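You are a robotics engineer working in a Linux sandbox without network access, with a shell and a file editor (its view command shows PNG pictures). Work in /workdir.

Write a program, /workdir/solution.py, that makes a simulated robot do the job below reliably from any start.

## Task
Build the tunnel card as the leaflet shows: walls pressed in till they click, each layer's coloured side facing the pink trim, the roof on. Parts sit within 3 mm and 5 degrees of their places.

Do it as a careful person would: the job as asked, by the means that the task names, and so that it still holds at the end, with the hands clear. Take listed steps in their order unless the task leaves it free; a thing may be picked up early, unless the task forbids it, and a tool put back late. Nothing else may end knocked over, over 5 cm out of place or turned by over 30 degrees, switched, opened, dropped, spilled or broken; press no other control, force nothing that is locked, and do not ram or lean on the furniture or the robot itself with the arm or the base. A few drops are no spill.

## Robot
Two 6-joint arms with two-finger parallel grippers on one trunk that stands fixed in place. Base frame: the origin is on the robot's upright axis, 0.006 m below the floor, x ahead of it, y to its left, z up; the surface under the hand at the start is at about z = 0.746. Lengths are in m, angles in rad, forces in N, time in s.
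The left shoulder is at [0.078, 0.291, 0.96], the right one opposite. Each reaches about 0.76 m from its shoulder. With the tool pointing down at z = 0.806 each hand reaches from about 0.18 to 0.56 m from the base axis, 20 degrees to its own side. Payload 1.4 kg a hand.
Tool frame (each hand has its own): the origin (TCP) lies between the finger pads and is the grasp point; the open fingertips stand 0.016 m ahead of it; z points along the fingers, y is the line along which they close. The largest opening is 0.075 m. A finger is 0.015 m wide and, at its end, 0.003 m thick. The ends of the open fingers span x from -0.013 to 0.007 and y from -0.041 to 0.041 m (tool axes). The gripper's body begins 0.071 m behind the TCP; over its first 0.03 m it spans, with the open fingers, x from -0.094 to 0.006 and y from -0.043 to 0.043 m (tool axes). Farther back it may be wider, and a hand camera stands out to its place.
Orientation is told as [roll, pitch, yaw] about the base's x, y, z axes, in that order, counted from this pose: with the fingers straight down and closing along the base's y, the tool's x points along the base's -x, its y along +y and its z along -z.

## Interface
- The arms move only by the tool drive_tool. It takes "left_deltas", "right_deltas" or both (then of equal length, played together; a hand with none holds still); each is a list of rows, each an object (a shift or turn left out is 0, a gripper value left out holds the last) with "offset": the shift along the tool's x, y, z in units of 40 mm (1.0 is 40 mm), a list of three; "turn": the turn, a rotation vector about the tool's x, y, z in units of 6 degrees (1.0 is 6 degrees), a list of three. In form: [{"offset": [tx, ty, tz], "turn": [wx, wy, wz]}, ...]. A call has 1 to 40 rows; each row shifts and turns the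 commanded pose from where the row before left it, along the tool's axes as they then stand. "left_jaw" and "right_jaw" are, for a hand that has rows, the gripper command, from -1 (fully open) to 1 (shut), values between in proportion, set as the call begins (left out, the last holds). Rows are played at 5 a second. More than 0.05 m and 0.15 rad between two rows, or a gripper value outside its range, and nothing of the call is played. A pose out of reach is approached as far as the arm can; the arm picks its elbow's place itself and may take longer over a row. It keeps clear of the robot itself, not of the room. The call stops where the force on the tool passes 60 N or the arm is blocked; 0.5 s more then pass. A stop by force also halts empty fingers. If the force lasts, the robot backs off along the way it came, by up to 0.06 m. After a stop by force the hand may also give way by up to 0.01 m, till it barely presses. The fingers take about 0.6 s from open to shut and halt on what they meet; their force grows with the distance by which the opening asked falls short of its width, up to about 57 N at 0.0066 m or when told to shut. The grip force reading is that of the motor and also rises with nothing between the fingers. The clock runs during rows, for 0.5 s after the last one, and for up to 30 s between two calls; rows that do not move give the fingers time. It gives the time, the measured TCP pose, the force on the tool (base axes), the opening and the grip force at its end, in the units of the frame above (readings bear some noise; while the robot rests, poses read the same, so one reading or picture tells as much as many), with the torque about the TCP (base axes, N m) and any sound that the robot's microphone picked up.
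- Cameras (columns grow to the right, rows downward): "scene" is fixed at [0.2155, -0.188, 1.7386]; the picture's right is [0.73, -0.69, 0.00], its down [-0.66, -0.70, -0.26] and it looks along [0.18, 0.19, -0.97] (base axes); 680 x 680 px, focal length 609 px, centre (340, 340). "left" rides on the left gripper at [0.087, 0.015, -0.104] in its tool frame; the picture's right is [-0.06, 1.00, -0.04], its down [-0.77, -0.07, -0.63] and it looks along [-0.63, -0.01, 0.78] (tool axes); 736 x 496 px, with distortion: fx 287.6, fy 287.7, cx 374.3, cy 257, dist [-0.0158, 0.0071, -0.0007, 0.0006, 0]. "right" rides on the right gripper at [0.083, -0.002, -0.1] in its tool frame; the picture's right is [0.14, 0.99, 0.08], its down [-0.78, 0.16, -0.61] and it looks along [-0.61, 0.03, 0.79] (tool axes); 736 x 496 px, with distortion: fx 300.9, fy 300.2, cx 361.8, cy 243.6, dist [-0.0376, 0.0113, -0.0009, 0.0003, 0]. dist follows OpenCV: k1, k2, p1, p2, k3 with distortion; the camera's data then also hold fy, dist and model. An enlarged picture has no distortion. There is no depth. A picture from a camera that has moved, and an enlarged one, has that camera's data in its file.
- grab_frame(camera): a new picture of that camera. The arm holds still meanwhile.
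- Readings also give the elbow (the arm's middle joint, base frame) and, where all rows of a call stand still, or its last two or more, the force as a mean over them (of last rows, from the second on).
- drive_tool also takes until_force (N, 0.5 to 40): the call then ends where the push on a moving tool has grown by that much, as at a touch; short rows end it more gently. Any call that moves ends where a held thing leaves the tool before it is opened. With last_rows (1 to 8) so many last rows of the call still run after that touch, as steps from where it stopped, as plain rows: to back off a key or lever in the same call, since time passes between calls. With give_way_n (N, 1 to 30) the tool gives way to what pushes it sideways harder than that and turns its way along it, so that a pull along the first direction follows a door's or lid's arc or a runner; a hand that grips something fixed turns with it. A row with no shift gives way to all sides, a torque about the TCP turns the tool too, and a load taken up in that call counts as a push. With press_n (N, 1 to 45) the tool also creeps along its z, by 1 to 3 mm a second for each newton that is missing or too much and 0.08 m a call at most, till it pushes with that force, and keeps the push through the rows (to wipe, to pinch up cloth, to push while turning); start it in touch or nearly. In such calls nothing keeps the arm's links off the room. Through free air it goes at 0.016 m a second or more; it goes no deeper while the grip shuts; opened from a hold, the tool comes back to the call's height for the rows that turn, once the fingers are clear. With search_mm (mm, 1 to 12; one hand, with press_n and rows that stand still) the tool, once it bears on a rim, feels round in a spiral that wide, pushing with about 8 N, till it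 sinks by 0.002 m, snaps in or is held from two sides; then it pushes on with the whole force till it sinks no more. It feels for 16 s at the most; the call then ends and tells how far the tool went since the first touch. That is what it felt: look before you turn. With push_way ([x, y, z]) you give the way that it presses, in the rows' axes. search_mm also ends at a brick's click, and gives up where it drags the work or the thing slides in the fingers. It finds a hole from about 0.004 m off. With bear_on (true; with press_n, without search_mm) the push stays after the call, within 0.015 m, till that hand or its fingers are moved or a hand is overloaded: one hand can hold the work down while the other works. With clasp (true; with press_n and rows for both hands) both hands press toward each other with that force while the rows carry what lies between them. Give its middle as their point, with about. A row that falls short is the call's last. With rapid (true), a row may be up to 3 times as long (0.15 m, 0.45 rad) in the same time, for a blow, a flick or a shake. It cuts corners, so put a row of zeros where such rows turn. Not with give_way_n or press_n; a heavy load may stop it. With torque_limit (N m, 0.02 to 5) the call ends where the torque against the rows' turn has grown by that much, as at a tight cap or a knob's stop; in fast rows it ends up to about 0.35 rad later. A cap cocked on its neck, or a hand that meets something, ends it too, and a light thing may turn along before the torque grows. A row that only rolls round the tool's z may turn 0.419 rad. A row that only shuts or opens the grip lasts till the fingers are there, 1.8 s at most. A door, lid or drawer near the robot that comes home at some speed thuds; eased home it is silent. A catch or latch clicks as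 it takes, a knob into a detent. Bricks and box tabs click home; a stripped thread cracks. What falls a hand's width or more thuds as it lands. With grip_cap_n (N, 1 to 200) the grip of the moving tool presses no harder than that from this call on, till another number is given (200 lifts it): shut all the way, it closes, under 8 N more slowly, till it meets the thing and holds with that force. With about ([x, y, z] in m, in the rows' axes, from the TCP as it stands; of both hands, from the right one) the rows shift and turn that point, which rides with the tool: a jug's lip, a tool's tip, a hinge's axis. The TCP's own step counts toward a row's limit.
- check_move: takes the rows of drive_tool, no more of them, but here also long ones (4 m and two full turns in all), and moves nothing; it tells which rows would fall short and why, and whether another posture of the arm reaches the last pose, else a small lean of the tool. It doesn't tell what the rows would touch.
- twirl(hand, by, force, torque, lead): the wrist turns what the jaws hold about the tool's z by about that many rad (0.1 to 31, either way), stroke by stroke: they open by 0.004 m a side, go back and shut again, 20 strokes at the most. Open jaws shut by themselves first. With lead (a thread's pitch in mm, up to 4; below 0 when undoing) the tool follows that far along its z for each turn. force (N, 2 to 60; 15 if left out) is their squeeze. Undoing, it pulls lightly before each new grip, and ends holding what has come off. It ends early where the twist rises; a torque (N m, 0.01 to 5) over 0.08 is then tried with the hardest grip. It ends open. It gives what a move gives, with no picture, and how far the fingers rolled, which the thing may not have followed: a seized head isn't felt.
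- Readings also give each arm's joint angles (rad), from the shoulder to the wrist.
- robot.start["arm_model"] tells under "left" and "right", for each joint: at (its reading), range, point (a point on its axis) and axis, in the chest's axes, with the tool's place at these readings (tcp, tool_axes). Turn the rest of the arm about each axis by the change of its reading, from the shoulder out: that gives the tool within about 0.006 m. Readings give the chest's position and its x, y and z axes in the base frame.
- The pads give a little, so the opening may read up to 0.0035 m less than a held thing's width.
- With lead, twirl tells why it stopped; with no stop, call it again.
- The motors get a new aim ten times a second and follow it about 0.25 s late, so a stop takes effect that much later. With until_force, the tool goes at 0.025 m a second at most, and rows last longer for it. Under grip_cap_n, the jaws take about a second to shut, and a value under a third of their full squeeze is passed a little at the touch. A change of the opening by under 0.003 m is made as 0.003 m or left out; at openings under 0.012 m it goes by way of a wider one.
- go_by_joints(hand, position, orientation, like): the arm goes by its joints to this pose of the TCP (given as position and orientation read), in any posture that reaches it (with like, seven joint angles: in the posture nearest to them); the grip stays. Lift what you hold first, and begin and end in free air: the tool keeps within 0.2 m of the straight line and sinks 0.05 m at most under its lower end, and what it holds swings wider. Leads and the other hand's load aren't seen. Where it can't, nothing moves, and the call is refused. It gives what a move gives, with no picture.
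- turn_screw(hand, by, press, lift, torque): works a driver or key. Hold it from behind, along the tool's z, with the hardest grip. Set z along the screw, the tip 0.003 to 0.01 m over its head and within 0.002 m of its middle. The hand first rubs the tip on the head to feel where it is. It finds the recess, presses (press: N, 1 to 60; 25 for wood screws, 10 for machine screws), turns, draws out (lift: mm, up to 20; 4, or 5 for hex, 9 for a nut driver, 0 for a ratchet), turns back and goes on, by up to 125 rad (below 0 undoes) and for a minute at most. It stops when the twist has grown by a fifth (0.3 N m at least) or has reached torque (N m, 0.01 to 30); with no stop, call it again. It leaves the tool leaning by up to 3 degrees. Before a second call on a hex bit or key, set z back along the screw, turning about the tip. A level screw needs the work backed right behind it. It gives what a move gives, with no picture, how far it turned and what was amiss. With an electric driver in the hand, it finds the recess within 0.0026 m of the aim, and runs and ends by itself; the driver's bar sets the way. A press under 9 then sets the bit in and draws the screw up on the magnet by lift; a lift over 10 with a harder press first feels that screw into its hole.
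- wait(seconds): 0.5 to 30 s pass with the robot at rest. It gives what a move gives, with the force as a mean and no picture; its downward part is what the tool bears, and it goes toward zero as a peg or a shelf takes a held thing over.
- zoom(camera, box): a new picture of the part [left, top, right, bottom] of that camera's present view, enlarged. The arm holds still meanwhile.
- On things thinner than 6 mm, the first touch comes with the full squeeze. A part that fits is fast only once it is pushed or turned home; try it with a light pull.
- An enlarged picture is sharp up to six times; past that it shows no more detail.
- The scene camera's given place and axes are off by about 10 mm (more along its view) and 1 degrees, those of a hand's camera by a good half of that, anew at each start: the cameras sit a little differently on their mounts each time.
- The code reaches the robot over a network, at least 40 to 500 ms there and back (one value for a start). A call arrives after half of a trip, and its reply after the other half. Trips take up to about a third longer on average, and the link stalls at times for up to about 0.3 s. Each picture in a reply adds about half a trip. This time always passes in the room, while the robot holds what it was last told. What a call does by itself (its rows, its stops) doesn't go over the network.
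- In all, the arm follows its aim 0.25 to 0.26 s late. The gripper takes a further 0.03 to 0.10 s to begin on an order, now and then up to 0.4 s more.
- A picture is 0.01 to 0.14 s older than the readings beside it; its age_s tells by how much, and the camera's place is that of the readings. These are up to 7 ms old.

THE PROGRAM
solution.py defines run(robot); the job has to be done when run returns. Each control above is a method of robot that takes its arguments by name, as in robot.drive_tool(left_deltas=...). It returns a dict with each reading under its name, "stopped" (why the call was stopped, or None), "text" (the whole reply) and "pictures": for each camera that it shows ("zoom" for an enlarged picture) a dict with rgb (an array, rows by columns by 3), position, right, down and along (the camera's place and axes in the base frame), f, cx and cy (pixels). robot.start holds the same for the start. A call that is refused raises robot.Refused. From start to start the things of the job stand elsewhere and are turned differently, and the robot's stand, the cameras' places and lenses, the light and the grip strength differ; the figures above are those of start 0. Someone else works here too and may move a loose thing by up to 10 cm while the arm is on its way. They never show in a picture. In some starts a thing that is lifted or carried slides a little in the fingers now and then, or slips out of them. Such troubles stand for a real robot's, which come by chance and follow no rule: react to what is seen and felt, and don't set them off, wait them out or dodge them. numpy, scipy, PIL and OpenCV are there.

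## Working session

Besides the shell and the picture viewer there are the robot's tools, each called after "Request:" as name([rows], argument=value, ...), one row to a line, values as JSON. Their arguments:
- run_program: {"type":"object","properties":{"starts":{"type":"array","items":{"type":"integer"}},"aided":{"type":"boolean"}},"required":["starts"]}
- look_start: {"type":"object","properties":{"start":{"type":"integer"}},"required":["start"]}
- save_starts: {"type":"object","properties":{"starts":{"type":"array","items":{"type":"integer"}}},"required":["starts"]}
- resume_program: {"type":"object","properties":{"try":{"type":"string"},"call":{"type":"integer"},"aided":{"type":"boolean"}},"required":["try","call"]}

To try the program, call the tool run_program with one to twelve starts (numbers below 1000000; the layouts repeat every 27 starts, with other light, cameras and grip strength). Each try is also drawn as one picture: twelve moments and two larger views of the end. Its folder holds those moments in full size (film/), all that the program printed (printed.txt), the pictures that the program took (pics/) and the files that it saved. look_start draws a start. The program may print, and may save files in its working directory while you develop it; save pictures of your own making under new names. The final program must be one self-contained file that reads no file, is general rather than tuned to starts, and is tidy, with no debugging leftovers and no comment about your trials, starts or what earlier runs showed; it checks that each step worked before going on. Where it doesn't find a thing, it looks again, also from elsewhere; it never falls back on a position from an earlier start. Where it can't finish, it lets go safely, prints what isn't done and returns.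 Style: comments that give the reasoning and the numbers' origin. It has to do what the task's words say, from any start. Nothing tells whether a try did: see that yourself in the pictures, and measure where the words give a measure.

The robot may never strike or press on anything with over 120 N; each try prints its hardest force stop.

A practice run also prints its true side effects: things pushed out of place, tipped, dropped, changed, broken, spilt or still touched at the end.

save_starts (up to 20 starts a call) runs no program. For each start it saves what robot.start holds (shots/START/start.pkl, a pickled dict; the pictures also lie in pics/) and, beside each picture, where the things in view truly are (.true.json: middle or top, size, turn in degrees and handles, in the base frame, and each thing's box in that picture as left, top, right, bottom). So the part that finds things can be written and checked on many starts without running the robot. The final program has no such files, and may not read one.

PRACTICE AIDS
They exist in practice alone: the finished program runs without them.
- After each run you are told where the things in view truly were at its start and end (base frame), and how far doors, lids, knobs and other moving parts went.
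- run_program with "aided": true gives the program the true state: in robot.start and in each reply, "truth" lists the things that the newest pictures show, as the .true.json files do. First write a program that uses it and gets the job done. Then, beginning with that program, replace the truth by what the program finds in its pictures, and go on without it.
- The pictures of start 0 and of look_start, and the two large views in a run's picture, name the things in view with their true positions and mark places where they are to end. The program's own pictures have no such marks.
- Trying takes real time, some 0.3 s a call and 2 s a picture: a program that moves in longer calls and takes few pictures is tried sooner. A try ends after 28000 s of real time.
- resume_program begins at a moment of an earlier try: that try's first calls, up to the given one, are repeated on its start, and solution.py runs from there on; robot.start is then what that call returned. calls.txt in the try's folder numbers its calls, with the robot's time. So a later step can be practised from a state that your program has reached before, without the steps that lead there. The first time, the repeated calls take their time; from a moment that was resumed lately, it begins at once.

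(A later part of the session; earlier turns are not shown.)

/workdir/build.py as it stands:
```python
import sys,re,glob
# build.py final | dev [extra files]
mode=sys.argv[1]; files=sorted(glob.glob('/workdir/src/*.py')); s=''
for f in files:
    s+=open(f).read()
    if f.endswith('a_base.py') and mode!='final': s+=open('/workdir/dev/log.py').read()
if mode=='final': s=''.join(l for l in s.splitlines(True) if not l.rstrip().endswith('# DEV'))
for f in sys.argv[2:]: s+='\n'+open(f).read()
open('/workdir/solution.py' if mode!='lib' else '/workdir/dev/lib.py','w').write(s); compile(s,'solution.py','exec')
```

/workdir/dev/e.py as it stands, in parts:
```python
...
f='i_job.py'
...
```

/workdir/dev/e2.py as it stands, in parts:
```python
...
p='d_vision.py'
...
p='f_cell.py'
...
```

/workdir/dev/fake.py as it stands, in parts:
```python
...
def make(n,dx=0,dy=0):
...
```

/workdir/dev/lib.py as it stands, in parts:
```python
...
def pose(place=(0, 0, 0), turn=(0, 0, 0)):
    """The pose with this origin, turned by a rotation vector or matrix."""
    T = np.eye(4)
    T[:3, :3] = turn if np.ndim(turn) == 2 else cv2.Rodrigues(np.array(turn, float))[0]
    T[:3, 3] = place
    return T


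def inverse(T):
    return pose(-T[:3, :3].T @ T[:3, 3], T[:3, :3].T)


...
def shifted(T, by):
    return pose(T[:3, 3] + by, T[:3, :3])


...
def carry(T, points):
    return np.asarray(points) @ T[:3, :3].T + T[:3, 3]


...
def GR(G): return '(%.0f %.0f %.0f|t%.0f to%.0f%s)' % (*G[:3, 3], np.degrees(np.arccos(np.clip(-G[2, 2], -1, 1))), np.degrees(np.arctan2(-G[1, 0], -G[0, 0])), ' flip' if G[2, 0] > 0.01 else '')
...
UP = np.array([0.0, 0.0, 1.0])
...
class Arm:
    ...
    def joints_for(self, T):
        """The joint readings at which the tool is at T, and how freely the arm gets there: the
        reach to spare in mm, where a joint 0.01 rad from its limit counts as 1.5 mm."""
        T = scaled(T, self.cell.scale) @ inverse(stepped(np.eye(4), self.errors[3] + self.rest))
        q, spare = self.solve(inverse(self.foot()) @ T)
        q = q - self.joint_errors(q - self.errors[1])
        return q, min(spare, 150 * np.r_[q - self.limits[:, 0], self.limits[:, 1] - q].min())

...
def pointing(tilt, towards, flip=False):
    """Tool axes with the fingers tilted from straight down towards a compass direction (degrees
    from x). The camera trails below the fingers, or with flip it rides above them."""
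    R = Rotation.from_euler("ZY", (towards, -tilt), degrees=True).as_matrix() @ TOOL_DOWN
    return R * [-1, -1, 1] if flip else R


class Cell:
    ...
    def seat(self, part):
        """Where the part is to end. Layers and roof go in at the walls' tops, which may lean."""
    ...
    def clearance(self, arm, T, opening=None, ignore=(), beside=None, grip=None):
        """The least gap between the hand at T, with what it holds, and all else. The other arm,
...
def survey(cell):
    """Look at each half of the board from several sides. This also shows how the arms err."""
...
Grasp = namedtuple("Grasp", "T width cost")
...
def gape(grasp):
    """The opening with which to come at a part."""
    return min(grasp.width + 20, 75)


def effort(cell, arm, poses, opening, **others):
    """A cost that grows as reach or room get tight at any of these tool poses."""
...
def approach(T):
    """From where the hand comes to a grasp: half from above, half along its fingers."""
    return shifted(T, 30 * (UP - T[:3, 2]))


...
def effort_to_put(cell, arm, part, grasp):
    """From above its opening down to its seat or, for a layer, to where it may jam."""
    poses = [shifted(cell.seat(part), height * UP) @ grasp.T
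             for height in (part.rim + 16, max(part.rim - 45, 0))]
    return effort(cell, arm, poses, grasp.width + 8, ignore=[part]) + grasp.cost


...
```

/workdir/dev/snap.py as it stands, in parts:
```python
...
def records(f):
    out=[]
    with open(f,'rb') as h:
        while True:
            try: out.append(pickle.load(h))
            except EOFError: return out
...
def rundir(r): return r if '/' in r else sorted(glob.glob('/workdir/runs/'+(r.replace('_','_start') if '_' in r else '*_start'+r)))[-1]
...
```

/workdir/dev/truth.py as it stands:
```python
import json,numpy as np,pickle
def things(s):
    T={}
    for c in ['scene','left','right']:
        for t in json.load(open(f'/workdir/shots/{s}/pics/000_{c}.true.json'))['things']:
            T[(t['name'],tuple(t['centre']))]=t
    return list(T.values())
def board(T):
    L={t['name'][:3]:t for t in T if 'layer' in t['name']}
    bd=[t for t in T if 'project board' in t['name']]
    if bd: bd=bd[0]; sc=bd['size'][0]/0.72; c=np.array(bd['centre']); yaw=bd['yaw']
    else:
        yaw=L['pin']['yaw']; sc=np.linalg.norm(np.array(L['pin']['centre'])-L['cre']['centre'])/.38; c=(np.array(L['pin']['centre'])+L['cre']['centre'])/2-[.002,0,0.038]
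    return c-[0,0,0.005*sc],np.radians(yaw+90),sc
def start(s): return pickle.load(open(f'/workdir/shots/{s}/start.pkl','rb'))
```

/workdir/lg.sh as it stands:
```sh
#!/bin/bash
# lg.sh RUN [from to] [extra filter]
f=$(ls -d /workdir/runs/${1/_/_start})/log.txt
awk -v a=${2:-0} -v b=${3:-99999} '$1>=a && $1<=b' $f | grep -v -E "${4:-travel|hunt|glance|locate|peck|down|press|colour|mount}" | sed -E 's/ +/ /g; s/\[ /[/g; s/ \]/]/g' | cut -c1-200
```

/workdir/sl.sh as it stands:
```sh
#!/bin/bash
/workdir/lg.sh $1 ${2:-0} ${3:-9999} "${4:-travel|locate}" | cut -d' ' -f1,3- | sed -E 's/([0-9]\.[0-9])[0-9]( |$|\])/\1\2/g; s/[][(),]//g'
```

```bash
cd /workdir; ./sl.sh 039_43 143 157 "locate|scan|PLACED"; ./sl.sh 039_24 143 158 "locate|scan|PLACED"; ./sl.sh 039_41 148 188 "locate|scan|PLACED|peck"; cd dev; cat > st.py <<'E'
# st.py RUN a b arm [thing]: readings per call
from snap import *
from lib import *
run=rundir(sys.argv[1]); a,b=int(sys.argv[2]),int(sys.argv[3]); h=sys.argv[4]; ST=dict(records(run+'/states.pkl'))
for n,name,k,o in records(run+'/calls.pkl'):
    if a<=n<=b and name=='drive_tool' and h+'_deltas' in k:
        t=o.get('truth',[]); t=t['things'] if isinstance(t,dict) else t
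        cmd=ST[n]['arms'][h=='right']['command'][:3,3] if n in ST else 0; p=np.array(o[h+'_position'])*1000
        print(n,len(k[h+'_deltas']),p.round(0),'lag',(cmd-p).round(0),'F',np.round(o[h+'_force']),'op%.1f'%(o[h+'_opening']*1000),*[(np.round(np.array(x['centre'])*1000),x['tilt']) for x in t if any(w in x['name'] for w in sys.argv[5:])])
E
python3 st.py 039_43 143 156 right purple blue | sed -E 's/array|[(),]//g; s/\. / /g; s/ +/ /g'; python3 st.py 039_24 144 157 left purple blue | sed -E 's/array|[(),]//g; s/\. / /g; s/ +/ /g'
```

```text
144 glance right 0.787 -0.8 3.7 0.0 -0.1 0.2 -0.0 0.993
150 closed 3.7 0.5 -0.5 -0.6 -0.1 -0.0 -0.1
152 TROUBLE no free way for the right arm
153 travel left 24 0 -281.5 397.3 234.4
154 travel right 12 2 19. -43.4 217.5
155 TEXT 'heard: thud thud thud' None
155 travel left 24 0 -36.7 77.6 227.4
157 wide left 0.124 0.2 0.1 -0.4 0.4 -0.4 0.7 0.993
157 wide left 0.617 62.7 35.2 54.4 5.7 -0.8 -9.4 0.993
157 by parts 0.1 0.1 0.1 0.1 0.1 0.1 0.1 0.2
157 wide left 0.2 5.5 18.3 6.1 3.6 0.3 -6.0 0.993
157 travel left 24 0 -60.5 124.8 241.6
144 plan purple layer 15.608 left 0 0 81|t62 to-90 skew 0.1 -2.4 6.9
144 travel right 24 0 -210.0 -292.8 235.8
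145 travel left 24 0 82.6 216.2 124.9
147 glance left 0.882 -0.2 0.4 -0.2 -0.0 -0.2 -0.0 0.993
151 closed 3.1 0.2 0.8 0.1 0.1 0.0 1.0
153 TROUBLE no free way for the left arm
154 travel right 24 0 -210.0 -292.7 235.8
155 travel left 12 2 18.7 0.2 217.5
156 travel right 24 0 -43.6 -81.0 233.2
158 wide right 0.458 -0.2 -4.8 -0.2 0.6 -0.5 1.4 0.993
158 glance right 0.891 -7.3 0.5 0.1 0. -2.5 0.4 0.993
149 watch orange layer 0.906 -0.9 -0.3 -7.2 0.0 0.2 -0.0 slid -0.6 -0.4 0.1 -0.0 0.6 0.0 base 1.5 -0.4 -0.5
149 IN orange layer 0
152 glance left 0.901 0.1 -0.0 0.2 -0.0 -0.0 -0.0 0.958
153 glance right 0.9 -0.2 -0.7 0.1 -0.0 -0.0 -0.1 0.958
155 plan purple layer 13.517 left 0 0 81|t70 to-90 skew -0. -2.3 0.9
155 travel right 24 0 -255.3 -225.9 257.2
156 travel left 24 0 85.6 218.2 121.1
158 wide left 0.565 -0.2 0.2 0.5 0.4 0.2 -0.0 0.958
158 glance left 0.808 -0.3 0.9 0.3 -0.3 -0.1 -0.0 0.958
164 closed 2.5 3.5 -1.1 0.7 -0.1 0.2 0.1
166 travel left 24 2 21.4 -0.2 214.0
167 travel right 24 0 -39.0 -84.7 222.5
169 glance right 0.908 0.3 0.6 -1.6 0.0 -0.2 0.0 0.958
170 wide left 0.0 0. 0. 0. 0. 0. 0. 0.958
170 wide left 0.134 -20.0 -79.1 54.1 -0.0 8.4 -1.6 0.958
170 by parts 0.0 0.0 0.1 0.2 0.2 0.2 0.2 0.2
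170 wide left 0.231 -1.2 -5.5 2.1 0.2 0.1 -0.3 0.958
170 watch purple layer 0.788 -0.3 -0.0 27.9 0.3 -0.0 -0.1 slid -0.3 -0.8 0.9 0.1 0.0 -0.4 base 1.6 -0.5 -0.5
173 watch purple layer 0.901 -1.9 -1.5 8.1 0.1 -0.3 -0.2 slid -0.4 -0.8 1.3 0.0 0.1 -0.4 base 1.4 -0.7 -0.6
184 watch purple layer 0.749 0.7 0.5 -7.7 -0.1 -0.1 -0.2 slid 0.5 1. -0.4 -0.1 -0.3 -0.7 base 1.4 -0.7 -0.6
184 IN purple layer 0
187 wide left 0.375 -0.0 -0.0 -0.0 0.0 -0.0 -0. 0.958
187 wide left 0.478 -21.3 -157.7 -61.8 -14.3 9.0 2.2 0.958
187 by parts 0.2 0.2 0.2 0.2 0.2 0.2 0.3 0.3
187 wide left 0.301 -5.2 0.1 -0.5 0.1 1.0 0.3 0.958
188 glance right 0.906 0.3 -0.2 0.3 -0.0 -0.0 -0.0 0.958
143 32 [625 -16 878.] lag [-1 1 -2.] F [-7 -1 1.] op22.6 [631 58 794.] 0 [ 527 -123 762.] 0
145 9 [628 15 833.] lag [ 2 -1 -1.] F [-8 -4 2.] op22.6 [631 58 794.] 0 [ 527 -123 762.] 0
146 2 [631 15 834.] lag [ 1 -2 -2.] F [-11 -3 1.] op22.6 [631 58 794.] 0 [ 527 -123 762.] 0
147 2 [630 14 830.] lag [ 1 -2 0.] F [ 4 1 -1.] op22.6 [631 58 794.] 0 [ 527 -123 762.] 0
148 2 [631 14 830.] lag [ 1 -2 1.] F [-4 -2 -0.] op22.6 [631 58 794.] 0 [ 527 -123 762.] 0
149 2 [631 13 832.] lag [-0 -1 1.] F [10 3 -2.] op22.6 [631 58 794.] 0 [ 527 -123 762.] 0
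150 4 [631 13 832.] lag [ 1 -1 1.] F [-4 -1 0.] op3.7 [630 58 794.] 2 [ 527 -123 762.] 0
151 6 [625 13 836.] lag [ 5 1 20.] F [ 6 3 -10.] op4.1 [626 58 794.] 12 [ 526 -123 762.] 0
152 4 [626 13 836.] lag [ 5 1 20.] F [ 6 3 -11.] op4.1 [627 57 794.] 12 [ 526 -123 762.] 0
153 4 [624 12 834.] lag [ 2 0 13.] F [ 0 1 -7.] op4.1 [627 58 794.] 14 [ 526 -123 762.] 0
155 24 [ 546 -165 967.] lag [ 1 -1 4.] F [-8 3 -1.] op2.3 [ 546 -117 930.] 6 [ 486 -247 762.] 0
146 8 [595 188 880.] lag [-0 1 0.] F [-13 -2 -0.] op23.1 [602 166 792.] 0 [504 -18 760.] 0
148 8 [598 161 835.] lag [0 0 2.] F [7 1 0.] op23.1 [602 166 792.] 0 [504 -18 760.] 0
149 2 [598 160 835.] lag [1 1 3.] F [ 7 1 -3.] op23.1 [602 166 792.] 0 [504 -18 760.] 0
150 2 [599 162 837.] lag [-0 0 2.] F [ 2 0 -2.] op23.1 [602 166 792.] 0 [504 -18 760.] 0
151 4 [599 161 836.] lag [-0 1 3.] F [ 9 1 -1.] op3.1 [601 166 793.] 3 [504 -18 760.] 0
152 6 [593 167 841.] lag [ 5 -6 20.] F [ -2 -0 -11.] op3.1 [592 170 793.] 1 [497 -16 761.] 0
153 4 [592 168 843.] lag [ 6 -6 17.] F [-10 -1 -11.] op2.6 [590 171 796.] 3 [496 -15 762.] 1
154 3 [587 170 842.] lag [ 5 -2 13.] F [ -6 -0 -10.] op2.4 [583 174 796.] 6 [491 -13 762.] 0
156 27 [522 -24 976.] lag [-0 0 -1.] F [-9 3 -2.] op2.4 [519 -24 933.] 5 [490 -12 760.] 0
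```

```bash
cd /workdir/dev; cat > t2.py <<'E'
from fake import *
G=[(y,tilt,side,Grasp(pose((0,y*side,81),pointing(tilt,-90*side)),3,0)) for side in (1,-1) for tilt in range(-70,79,4) for y in range(-52,53,13)]
for n in range(40):
    rb,cell=make(n); lib.look_from=lambda *a:None; lib.LOG=lambda *a:None; lib.survey(cell)
    for w in cell.parts[:3]: w.T=cell.seat(w); w.placed=True
    part=cell.parts[3]; p=carry(inverse(cell.stand),part.T[:3,3]*cell.scale)
    if p[0]<575: continue
    out=[]
    for arm in cell.arms:
        R=[]
        for y,tilt,side,g in G:
            T=part.T@g.T; P=[T,shifted(T,24*UP),approach(T)]; R.append((min(arm.joints_for(X)[1] for X in P),arm.joints_for(T)[1],y,tilt,side,P))
        for r in sorted(R,key=lambda r:-r[0]):
            room=min(cell.clearance(arm,X,23) for X in r[5])
            if room>1.2: out.append('%s %.0f(%.0f) y%d t%d s%d room%.0f'%(arm.name[0],*r[:5],room)); break
    print(n,p[:2].round(),*out,sep=' | ')
E
OMP_NUM_THREADS=1 python3 t2.py
```

```text
8 | [590.  62.] | l 14(21) y-39 t70 s1 room4 | r 48(48) y39 t78 s-1 room3
14 | [608. 101.] | l 6(12) y-52 t70 s1 room5 | r 0(1) y52 t70 s-1 room10
16 | [632.  57.] | l -42(-34) y-52 t70 s1 room2 | r 16(17) y52 t74 s-1 room9
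18 | [589. 261.] | l -3(10) y-52 t50 s1 room11 | r -57(-56) y52 t74 s-1 room7
22 | [577.  62.] | l 40(42) y-52 t70 s1 room4 | r 47(47) y52 t74 s-1 room6
24 | [603. 165.] | l -23(-10) y-52 t62 s1 room2 | r 4(5) y52 t74 s-1 room4
35 | [591.  63.] | l 14(21) y-39 t70 s1 room4 | r 42(44) y52 t74 s-1 room8
```

```bash
cd /workdir/dev; cat > t2.py <<'E'
from fake import *
G=[Grasp(pose((0,y*side,81),pointing(tilt,-90*side)),3,abs(tilt)/20+(y/35)**2+(tilt<0)+(y*tilt<0)) for side in (1,-1) for tilt in range(-50,75,8) for y in range(-45,46,15)]
for n in range(27):
    rb,cell=make(n); lib.look_from=lambda *a:None; lib.LOG=lambda *a:None; lib.survey(cell); S=cell.stand
    for k,s in ((3,1),(7,-1)):
        for w in cell.parts[:k]: w.T=cell.seat(w); w.placed=True
        part=cell.parts[k]; out=[]
        for pull in (0,25,38):
            P=pose((0,-150*s,0)); cell.stand=inverse(P@pose(turn=UP*s*pull/465)@inverse(P))@S; R=[]
            for arm,g,turn in product(cell.arms,G if k==3 else [g for g in part.grasps if g.width>30],part.turns):
                T=part.T@turn@g.T; X=[T,shifted(T,24*UP),approach(T)]; c=effort(cell,arm,X,gape(g))
                if c<99: R.append((c+effort_to_put(cell,arm,part,g),arm.name[0],lib.GR(g.T),min(arm.joints_for(x)[1] for x in X)))
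            b=min(R,default=(99,'-','',0)); out.append('%.1f %s%s r%.0f'%b)
            if b[0]<7: break
        if len(out)>1: print(n,part.name[:3],*out,sep=' | ')
E
OMP_NUM_THREADS=1 python3 t2.py
```

```text
0 | pur | 9.2 r(0 -45 81|t62 to90) r16 | 6.0 l(0 0 81|t54 to-90) r27
3 | roo | 7.8 r(0 -20 13|t0 to90) r16 | 6.2 r(0 -20 13|t0 to90) r36
8 | pur | 8.0 r(0 -15 81|t70 to90) r25 | 6.9 l(0 15 81|t62 to-90) r31
8 | roo | 8.5 r(0 -60 11|t48 to90) r94 | 8.3 r(0 0 13|t48 to90) r105 | 8.1 r(0 -60 13|t8 to90) r51
9 | roo | 7.4 r(0 0 11|t48 to90) r69 | 6.9 r(0 0 11|t48 to90) r96
10 | roo | 7.8 r(0 -20 13|t0 to90) r20 | 6.5 r(0 -20 13|t0 to90) r39
11 | roo | 22.9 r(0 -20 11|t24 to90) r4 | 9.9 r(0 -20 13|t24 to90) r20 | 8.6 r(0 -20 13|t24 to90) r28
12 | pur | 7.3 r(0 -15 81|t70 to90) r31 | 5.7 l(0 0 81|t46 to-90) r27
14 | pur | 19.2 l(0 -45 81|t70 to-90) r4 | 7.4 l(0 0 81|t62 to-90) r22 | 6.4 l(0 0 81|t62 to-90) r39
14 | roo | 8.7 r(0 0 13|t32 to90) r23 | 7.5 r(0 0 13|t32 to90) r37 | 7.2 r(0 0 13|t32 to90) r44
16 | pur | 15.7 r(0 -45 81|t70 to90) r5 | 13.2 r(0 -45 81|t70 to90) r8 | 13.1 r(0 -45 81|t70 to90) r9
16 | roo | 9.2 r(0 -20 13|t32 to90) r15 | 7.6 r(0 -20 13|t32 to90) r29 | 7.2 r(0 -20 13|t32 to90) r37
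18 | pur | 99.0 - r0 | 6.9 l(0 0 81|t46 to-90) r15
18 | roo | 99.0 - r0 | 99.0 - r0 | 99.0 - r0
20 | roo | 99.0 - r0 | 10.7 r(0 0 13|t24 to90) r8 | 7.9 r(0 0 13|t24 to90) r20
22 | pur | 7.2 l(0 15 81|t70 to-90) r31 | 5.9 l(0 0 81|t62 to-90) r57
22 | roo | 18.9 r(0 0 11|t0 to-90) r3 | 6.9 r(0 -20 13|t0 to90) r20
24 | pur | 99.0 - r0 | 16.9 l(0 -45 81|t62 to-90) r5 | 8.9 l(0 0 81|t54 to-90) r10
24 | roo | 7.4 r(0 -40 11|t40 to90) r120 | 7.2 r(0 -40 11|t40 to90) r145 | 7.1 r(0 -40 11|t40 to90) r158
26 | pur | 7.2 l(0 0 81|t46 to-90) r13 | 4.9 l(0 0 81|t38 to-90) r37
26 | roo | 9.1 r(0 -40 11|t48 to90) r62 | 7.5 r(0 -20 11|t48 to90) r80 | 7.1 r(0 -20 11|t48 to90) r94
```

```bash
cd /workdir && cp -r src src_039 && wc -l src/*.py
```

```text
   70 src/a_base.py
   45 src/b_shapes.py
  122 src/c_kit.py
  323 src/d_vision.py
  207 src/e_arm.py
  236 src/f_cell.py
  171 src/g_find.py
  120 src/h_plan.py
  381 src/i_job.py
 1675 total
```

```bash
cd /workdir && cat src/a_base.py src/b_shapes.py src/c_kit.py
```

```text
from collections import namedtuple
from functools import lru_cache
from itertools import permutations, product

import cv2
import numpy as np
from scipy.linalg import block_diag
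from scipy.spatial.distance import cdist
from scipy.spatial.transform import Rotation

DEG = np.pi / 180


# ---------------------------------------------------------------------------------------------
# Poses are 4 x 4 matrices. A "step" is six numbers: a shift and a rotation vector.
# ---------------------------------------------------------------------------------------------

def pose(place=(0, 0, 0), turn=(0, 0, 0)):
    """The pose with this origin, turned by a rotation vector or matrix."""
    T = np.eye(4)
    T[:3, :3] = turn if np.ndim(turn) == 2 else cv2.Rodrigues(np.array(turn, float))[0]
    T[:3, 3] = place
    return T


def inverse(T):
    return pose(-T[:3, :3].T @ T[:3, 3], T[:3, :3].T)


def stepped(T, step):
    """T after a step that is given in its own axes."""
    return T @ pose(step[:3], step[3:])


def step_between(A, B):
    D = inverse(A) @ B
    return np.r_[D[:3, 3], Rotation.from_matrix(D[:3, :3]).as_rotvec()]


def motion(frame, point):
    """The matrix that turns a small step of a frame into shift and turn of a point riding on it."""
    R = frame[:3, :3]
    return np.block([[R, np.cross(R.T, point - frame[:3, 3]).T], [np.zeros((3, 3)), R]])


def between(A, B, pace):
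    """Poses on the straight way from A to B, B included; 4 mrad count as one millimetre."""
    step = step_between(A, B)
    count = int(max(np.linalg.norm(step[:3]), 250 * np.linalg.norm(step[3:])) / pace) + 1
    return [stepped(A, step * (i + 1) / count) for i in range(count)]


def scaled(T, factor):
    return pose(T[:3, 3] * factor, T[:3, :3])


def shifted(T, by):
    return pose(T[:3, 3] + by, T[:3, :3])


def turned(T, by):
    return pose(T[:3, 3], pose(turn=by)[:3, :3] @ T[:3, :3])


def carry(T, points):
    return np.asarray(points) @ T[:3, :3].T + T[:3, 3]


def unit(v):
    return v / np.maximum(np.linalg.norm(v, axis=-1, keepdims=True), 1e-12)


class Shape:
    """A rigid part as its sharp edges (to match with pictures) and boxes (what it hides)."""

    def __init__(self):
        self.edges, self.boxes = [], []

    def edge(self, a, b, side_a, side_b, line=False):
        """An edge with the normals of the two faces that meet in it; or a printed thin line.
        The last column is, for one of many parallel edges, how far along x the next one lies."""
        self.edges.append(np.r_[a, b, side_a, side_b, line, 0])

    def prism(self, outline, low, high, axis=2, ends=(0, 1), sides=True):
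        """Edges of an outline (anticlockwise round material) drawn out along an axis."""
        def lift(p, h):
            return np.roll([p[0], p[1], h], axis + 1)
        outline = np.array(outline, float)
        run = unit(np.roll(outline, -1, 0) - outline)
        out = [lift((d[1], -d[0]), 0) for d in run]
        for i, (p, q) in enumerate(zip(outline, np.roll(outline, -1, 0))):
            for end in ends:
                h = (low, high)[end]
                self.edge(lift(p, h), lift(q, h), out[i], lift((0, 0), 2 * end - 1))
            if sides and out[i] @ out[i - 1] < 0.75:
                self.edge(lift(p, low), lift(p, high), out[i], out[i - 1])

    def box(self, x, y, dx, dy, low, high):
        self.boxes.append([x - dx / 2, y - dy / 2, low, x + dx / 2, y + dy / 2, high])

    def done(self):
        self.edges, self.boxes = np.array(self.edges), np.array(self.boxes)
        # Points on the edges of the box round it, to keep it clear of things when it is carried.
        self.low, self.high = self.edges[:, :3].min(0), self.edges[:, :3].max(0)
        marks = [np.linspace(a, b, int((b - a) / 8) + 2) for a, b in zip(self.low, self.high)]
        grid = np.stack(np.meshgrid(*marks), -1).reshape(-1, 3)
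        self.hull = grid[((grid == self.low) | (grid == self.high)).sum(1) >= 2]
        return self


def oblong(x, y, dx, dy):
    return np.array([[-1, -1], [1, -1], [1, 1], [-1, 1]]) * [dx / 2, dy / 2] + [x, y]


UP = np.array([0.0, 0.0, 1.0])


# ---------------------------------------------------------------------------------------------
# The kit, as measured in close-up pictures. Board axes: the origin is the middle of the blue
# top, x points away from the pink trim, y to the robot's left, z up. Kits differ in size but
# not in proportion, so lengths on the board are in the kit's own millimetres (a grid square
# is 20); how long these are is found from the arms' motion.
# ---------------------------------------------------------------------------------------------

BASE_TOP, SLOT_FLOOR, SLOT_X, SLOT_Y = 12, 4, 10, 63      # slots of 51 x 13 for walls of 50 x 12
WALL_HEIGHT, GROOVE_PITCH = 105, 9.8                      # grooves 3.9 wide for layers 3 thick
LAYER_WIDTH, LAYER_HEIGHT = 121, 90
ROOF_POCKET = 6                                           # how far the roof sinks over the walls
# The leaflet's order, from the rearmost groove forward: name, window and the colour of the band
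# along the top of the front (red, green, blue).
LAYERS = [("orange", None, (183, 115, 93)), ("purple", "frame", (90, 66, 136)),
          ("teal", "frame", (32, 94, 99)), ("pink", "frame", (154, 62, 101)),
          ("cream", "oval", (152, 147, 143))]
LAYER_STANDS = [(-85, 190), (0, 190), (90, 190), (-80, -190), (5, -190)]
WALL_STANDS = [(20, 315), (-40, -315)]
ROOF_STAND = (95, -220, 8)
TABLE = -8


def board_shape():
    """The board with its grid and the stands for the parts."""
    s = Shape()
    s.prism(oblong(0, 0, 299.4, 719.6), TABLE, 0, ends=(1,), sides=False)
    for x in range(-140, 141, 20):
        s.edge((x, -350, 0), (x, 350, 0), UP, UP, line=True)
    for y in range(-350, 351, 20):
        s.edge((-140, y, 0), (140, y, 0), UP, UP, line=True)
    blocks = [(*c, 10, 20) for stand in LAYER_STANDS for c in oblong(*stand, 14, 76)]
    blocks += [(*c, 20, 10) for stand in WALL_STANDS for c in oblong(*stand, 27, 23)]
    for block in blocks:
        s.prism(oblong(*block), 0, 17.6, ends=(1,))
        s.box(*block, 0, 18)
    for y in (-40, 40):
        s.box(ROOF_STAND[0], ROOF_STAND[1] + y, 60, 8, 0, 8)
    return s.done()


def base_shape():
    """A plate with two slots; as it is laid out, its axes are those of the board."""
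    s = Shape()
    s.prism(oblong(2, 0, 84, 156), 0, BASE_TOP)
    s.edge((-23.7, -70, BASE_TOP), (-23.7, 70, BASE_TOP), UP, UP)      # the trim's straight side
    s.box(2, 0, 84, 156, 0, SLOT_FLOOR)
    for piece in ((2, 0, 84, 113), (2, 73.75, 84, 8.5), (2, -73.75, 84, 8.5),
                  (-27.75, 0, 24.5, 156), (39.75, 0, 8.5, 156)):
        s.box(*piece, 0, BASE_TOP)
    for y in (-SLOT_Y, SLOT_Y):
        for top in (SLOT_FLOOR, BASE_TOP):
            s.prism(oblong(SLOT_X, y, 51, 13)[::-1], 0, top, ends=(1,), sides=False)
    return s.done()


def wall_shape():
    """Five grooves in either face; the origin is in the middle of its foot."""
    s = Shape()
    face = [(-25, -6)]
    for x in np.arange(-2, 3) * GROOVE_PITCH:
        face += [(x - 1.93, -6), (x - 1.93, -2), (x + 1.93, -2), (x + 1.93, -6)]
    face = np.array(face + [(25, -6)])
    s.prism(np.r_[face, -face], 0, WALL_HEIGHT)
    for edge in s.edges:
        edge[13] = 3.9 * (edge[2] != edge[5] and abs(edge[0]) < 24)
    s.box(0, 0, 50, 4, 0, WALL_HEIGHT)
    for a, b in zip(face[0::4, 0], face[1::4, 0]):
        s.box((a + b) / 2, 0, b - a, 12, 0, WALL_HEIGHT)
    return s.done()


def layer_shape(window):
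    """The coloured side faces -x; the origin is in the middle of its foot."""
    s = Shape()
    y, z = LAYER_WIDTH / 2, LAYER_HEIGHT
    s.prism([(2.5 - y, 0), (y - 2.5, 0), (y, 2.5), (y, z), (-y, z), (-y, 2.5)], -1.47, 1.47, axis=0)
    s.box(0, 0, 2.94, LAYER_WIDTH, 0, z)
    if window == "oval":
        t = -np.arange(32) * np.pi / 16
        s.prism(np.c_[47 * np.cos(t), 46 + 32 * np.sin(t)], -1.47, 1.47, axis=0)
    if window == "frame":
        for x in (-1.47, 1.47):
            for a, b in (((-44, 77), (44, 77)), ((-50.5, 50), (-50.5, 70)), ((50.5, 50), (50.5, 70))):
                s.edge((x, *a), (x, *b), (x, 0, 0), (x, 0, 0))
    return s.done()


def corner_shape(side):
    """The left (1) or right (-1) corner of a layer's foot, with the origin at its tip."""
    s = Shape()
    outline = np.array([(-30, 0), (-2.5, 0), (0, 2.5), (0, 28), (-30, 28)]) * [side, 1]
    s.prism(outline[::side], -1.47, 1.47, axis=0, sides=False)
    s.edges = [edge for edge in s.edges if edge[7] * side > 0.5 or edge[8] < -0.5]
    s.box(0, -15 * side, 2.94, 30, 0, 28)
    return s.done()


def roof_shape():
    """A frame round a window; the origin is in the middle of its underside."""
    s = Shape()
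    s.prism(oblong(0, 0, 59, 150), 0, 12)
    window = np.array([(20.8, 47), (20.8, -47), (17.8, -50), (-17.8, -50)])
    s.prism(np.r_[window, -window], 0, 12, sides=False)
    for side in (-1, 1):
        s.box(side * 25.15, 0, 8.7, 150, 0, 12)
        s.box(0, side * 62.5, 59, 25, 0, 12)
    return s.done()


def finger_shape(opening):
    """The fingers' outline as their own camera sees it (tool axes, true millimetres)."""
    s = Shape()
    outline = np.array([(5.8, 22.8, -47.8), (5.6, 21.5, -44), (5.7, 8.6, -13.5), (5.5, 7.5, -10.3),
                        (5.5, 2.9, 15.5), (6, 1.8, 16.2), (4.7, 0, 16.5), (-5.2, 0, 16.5),
                        (-16.2, 0, 4.7), (-26.1, 0.6, -6.3), (-50, 2.1, -33)])
    for side in (-1, 1):
        line = (outline + [0, opening / 2, 0]) * [1, side, 1]
        for a, b in zip(line, line[1:]):
            s.edge(a, b, (1, 0, 0), (1, 0, 0))
    return s.done()
```

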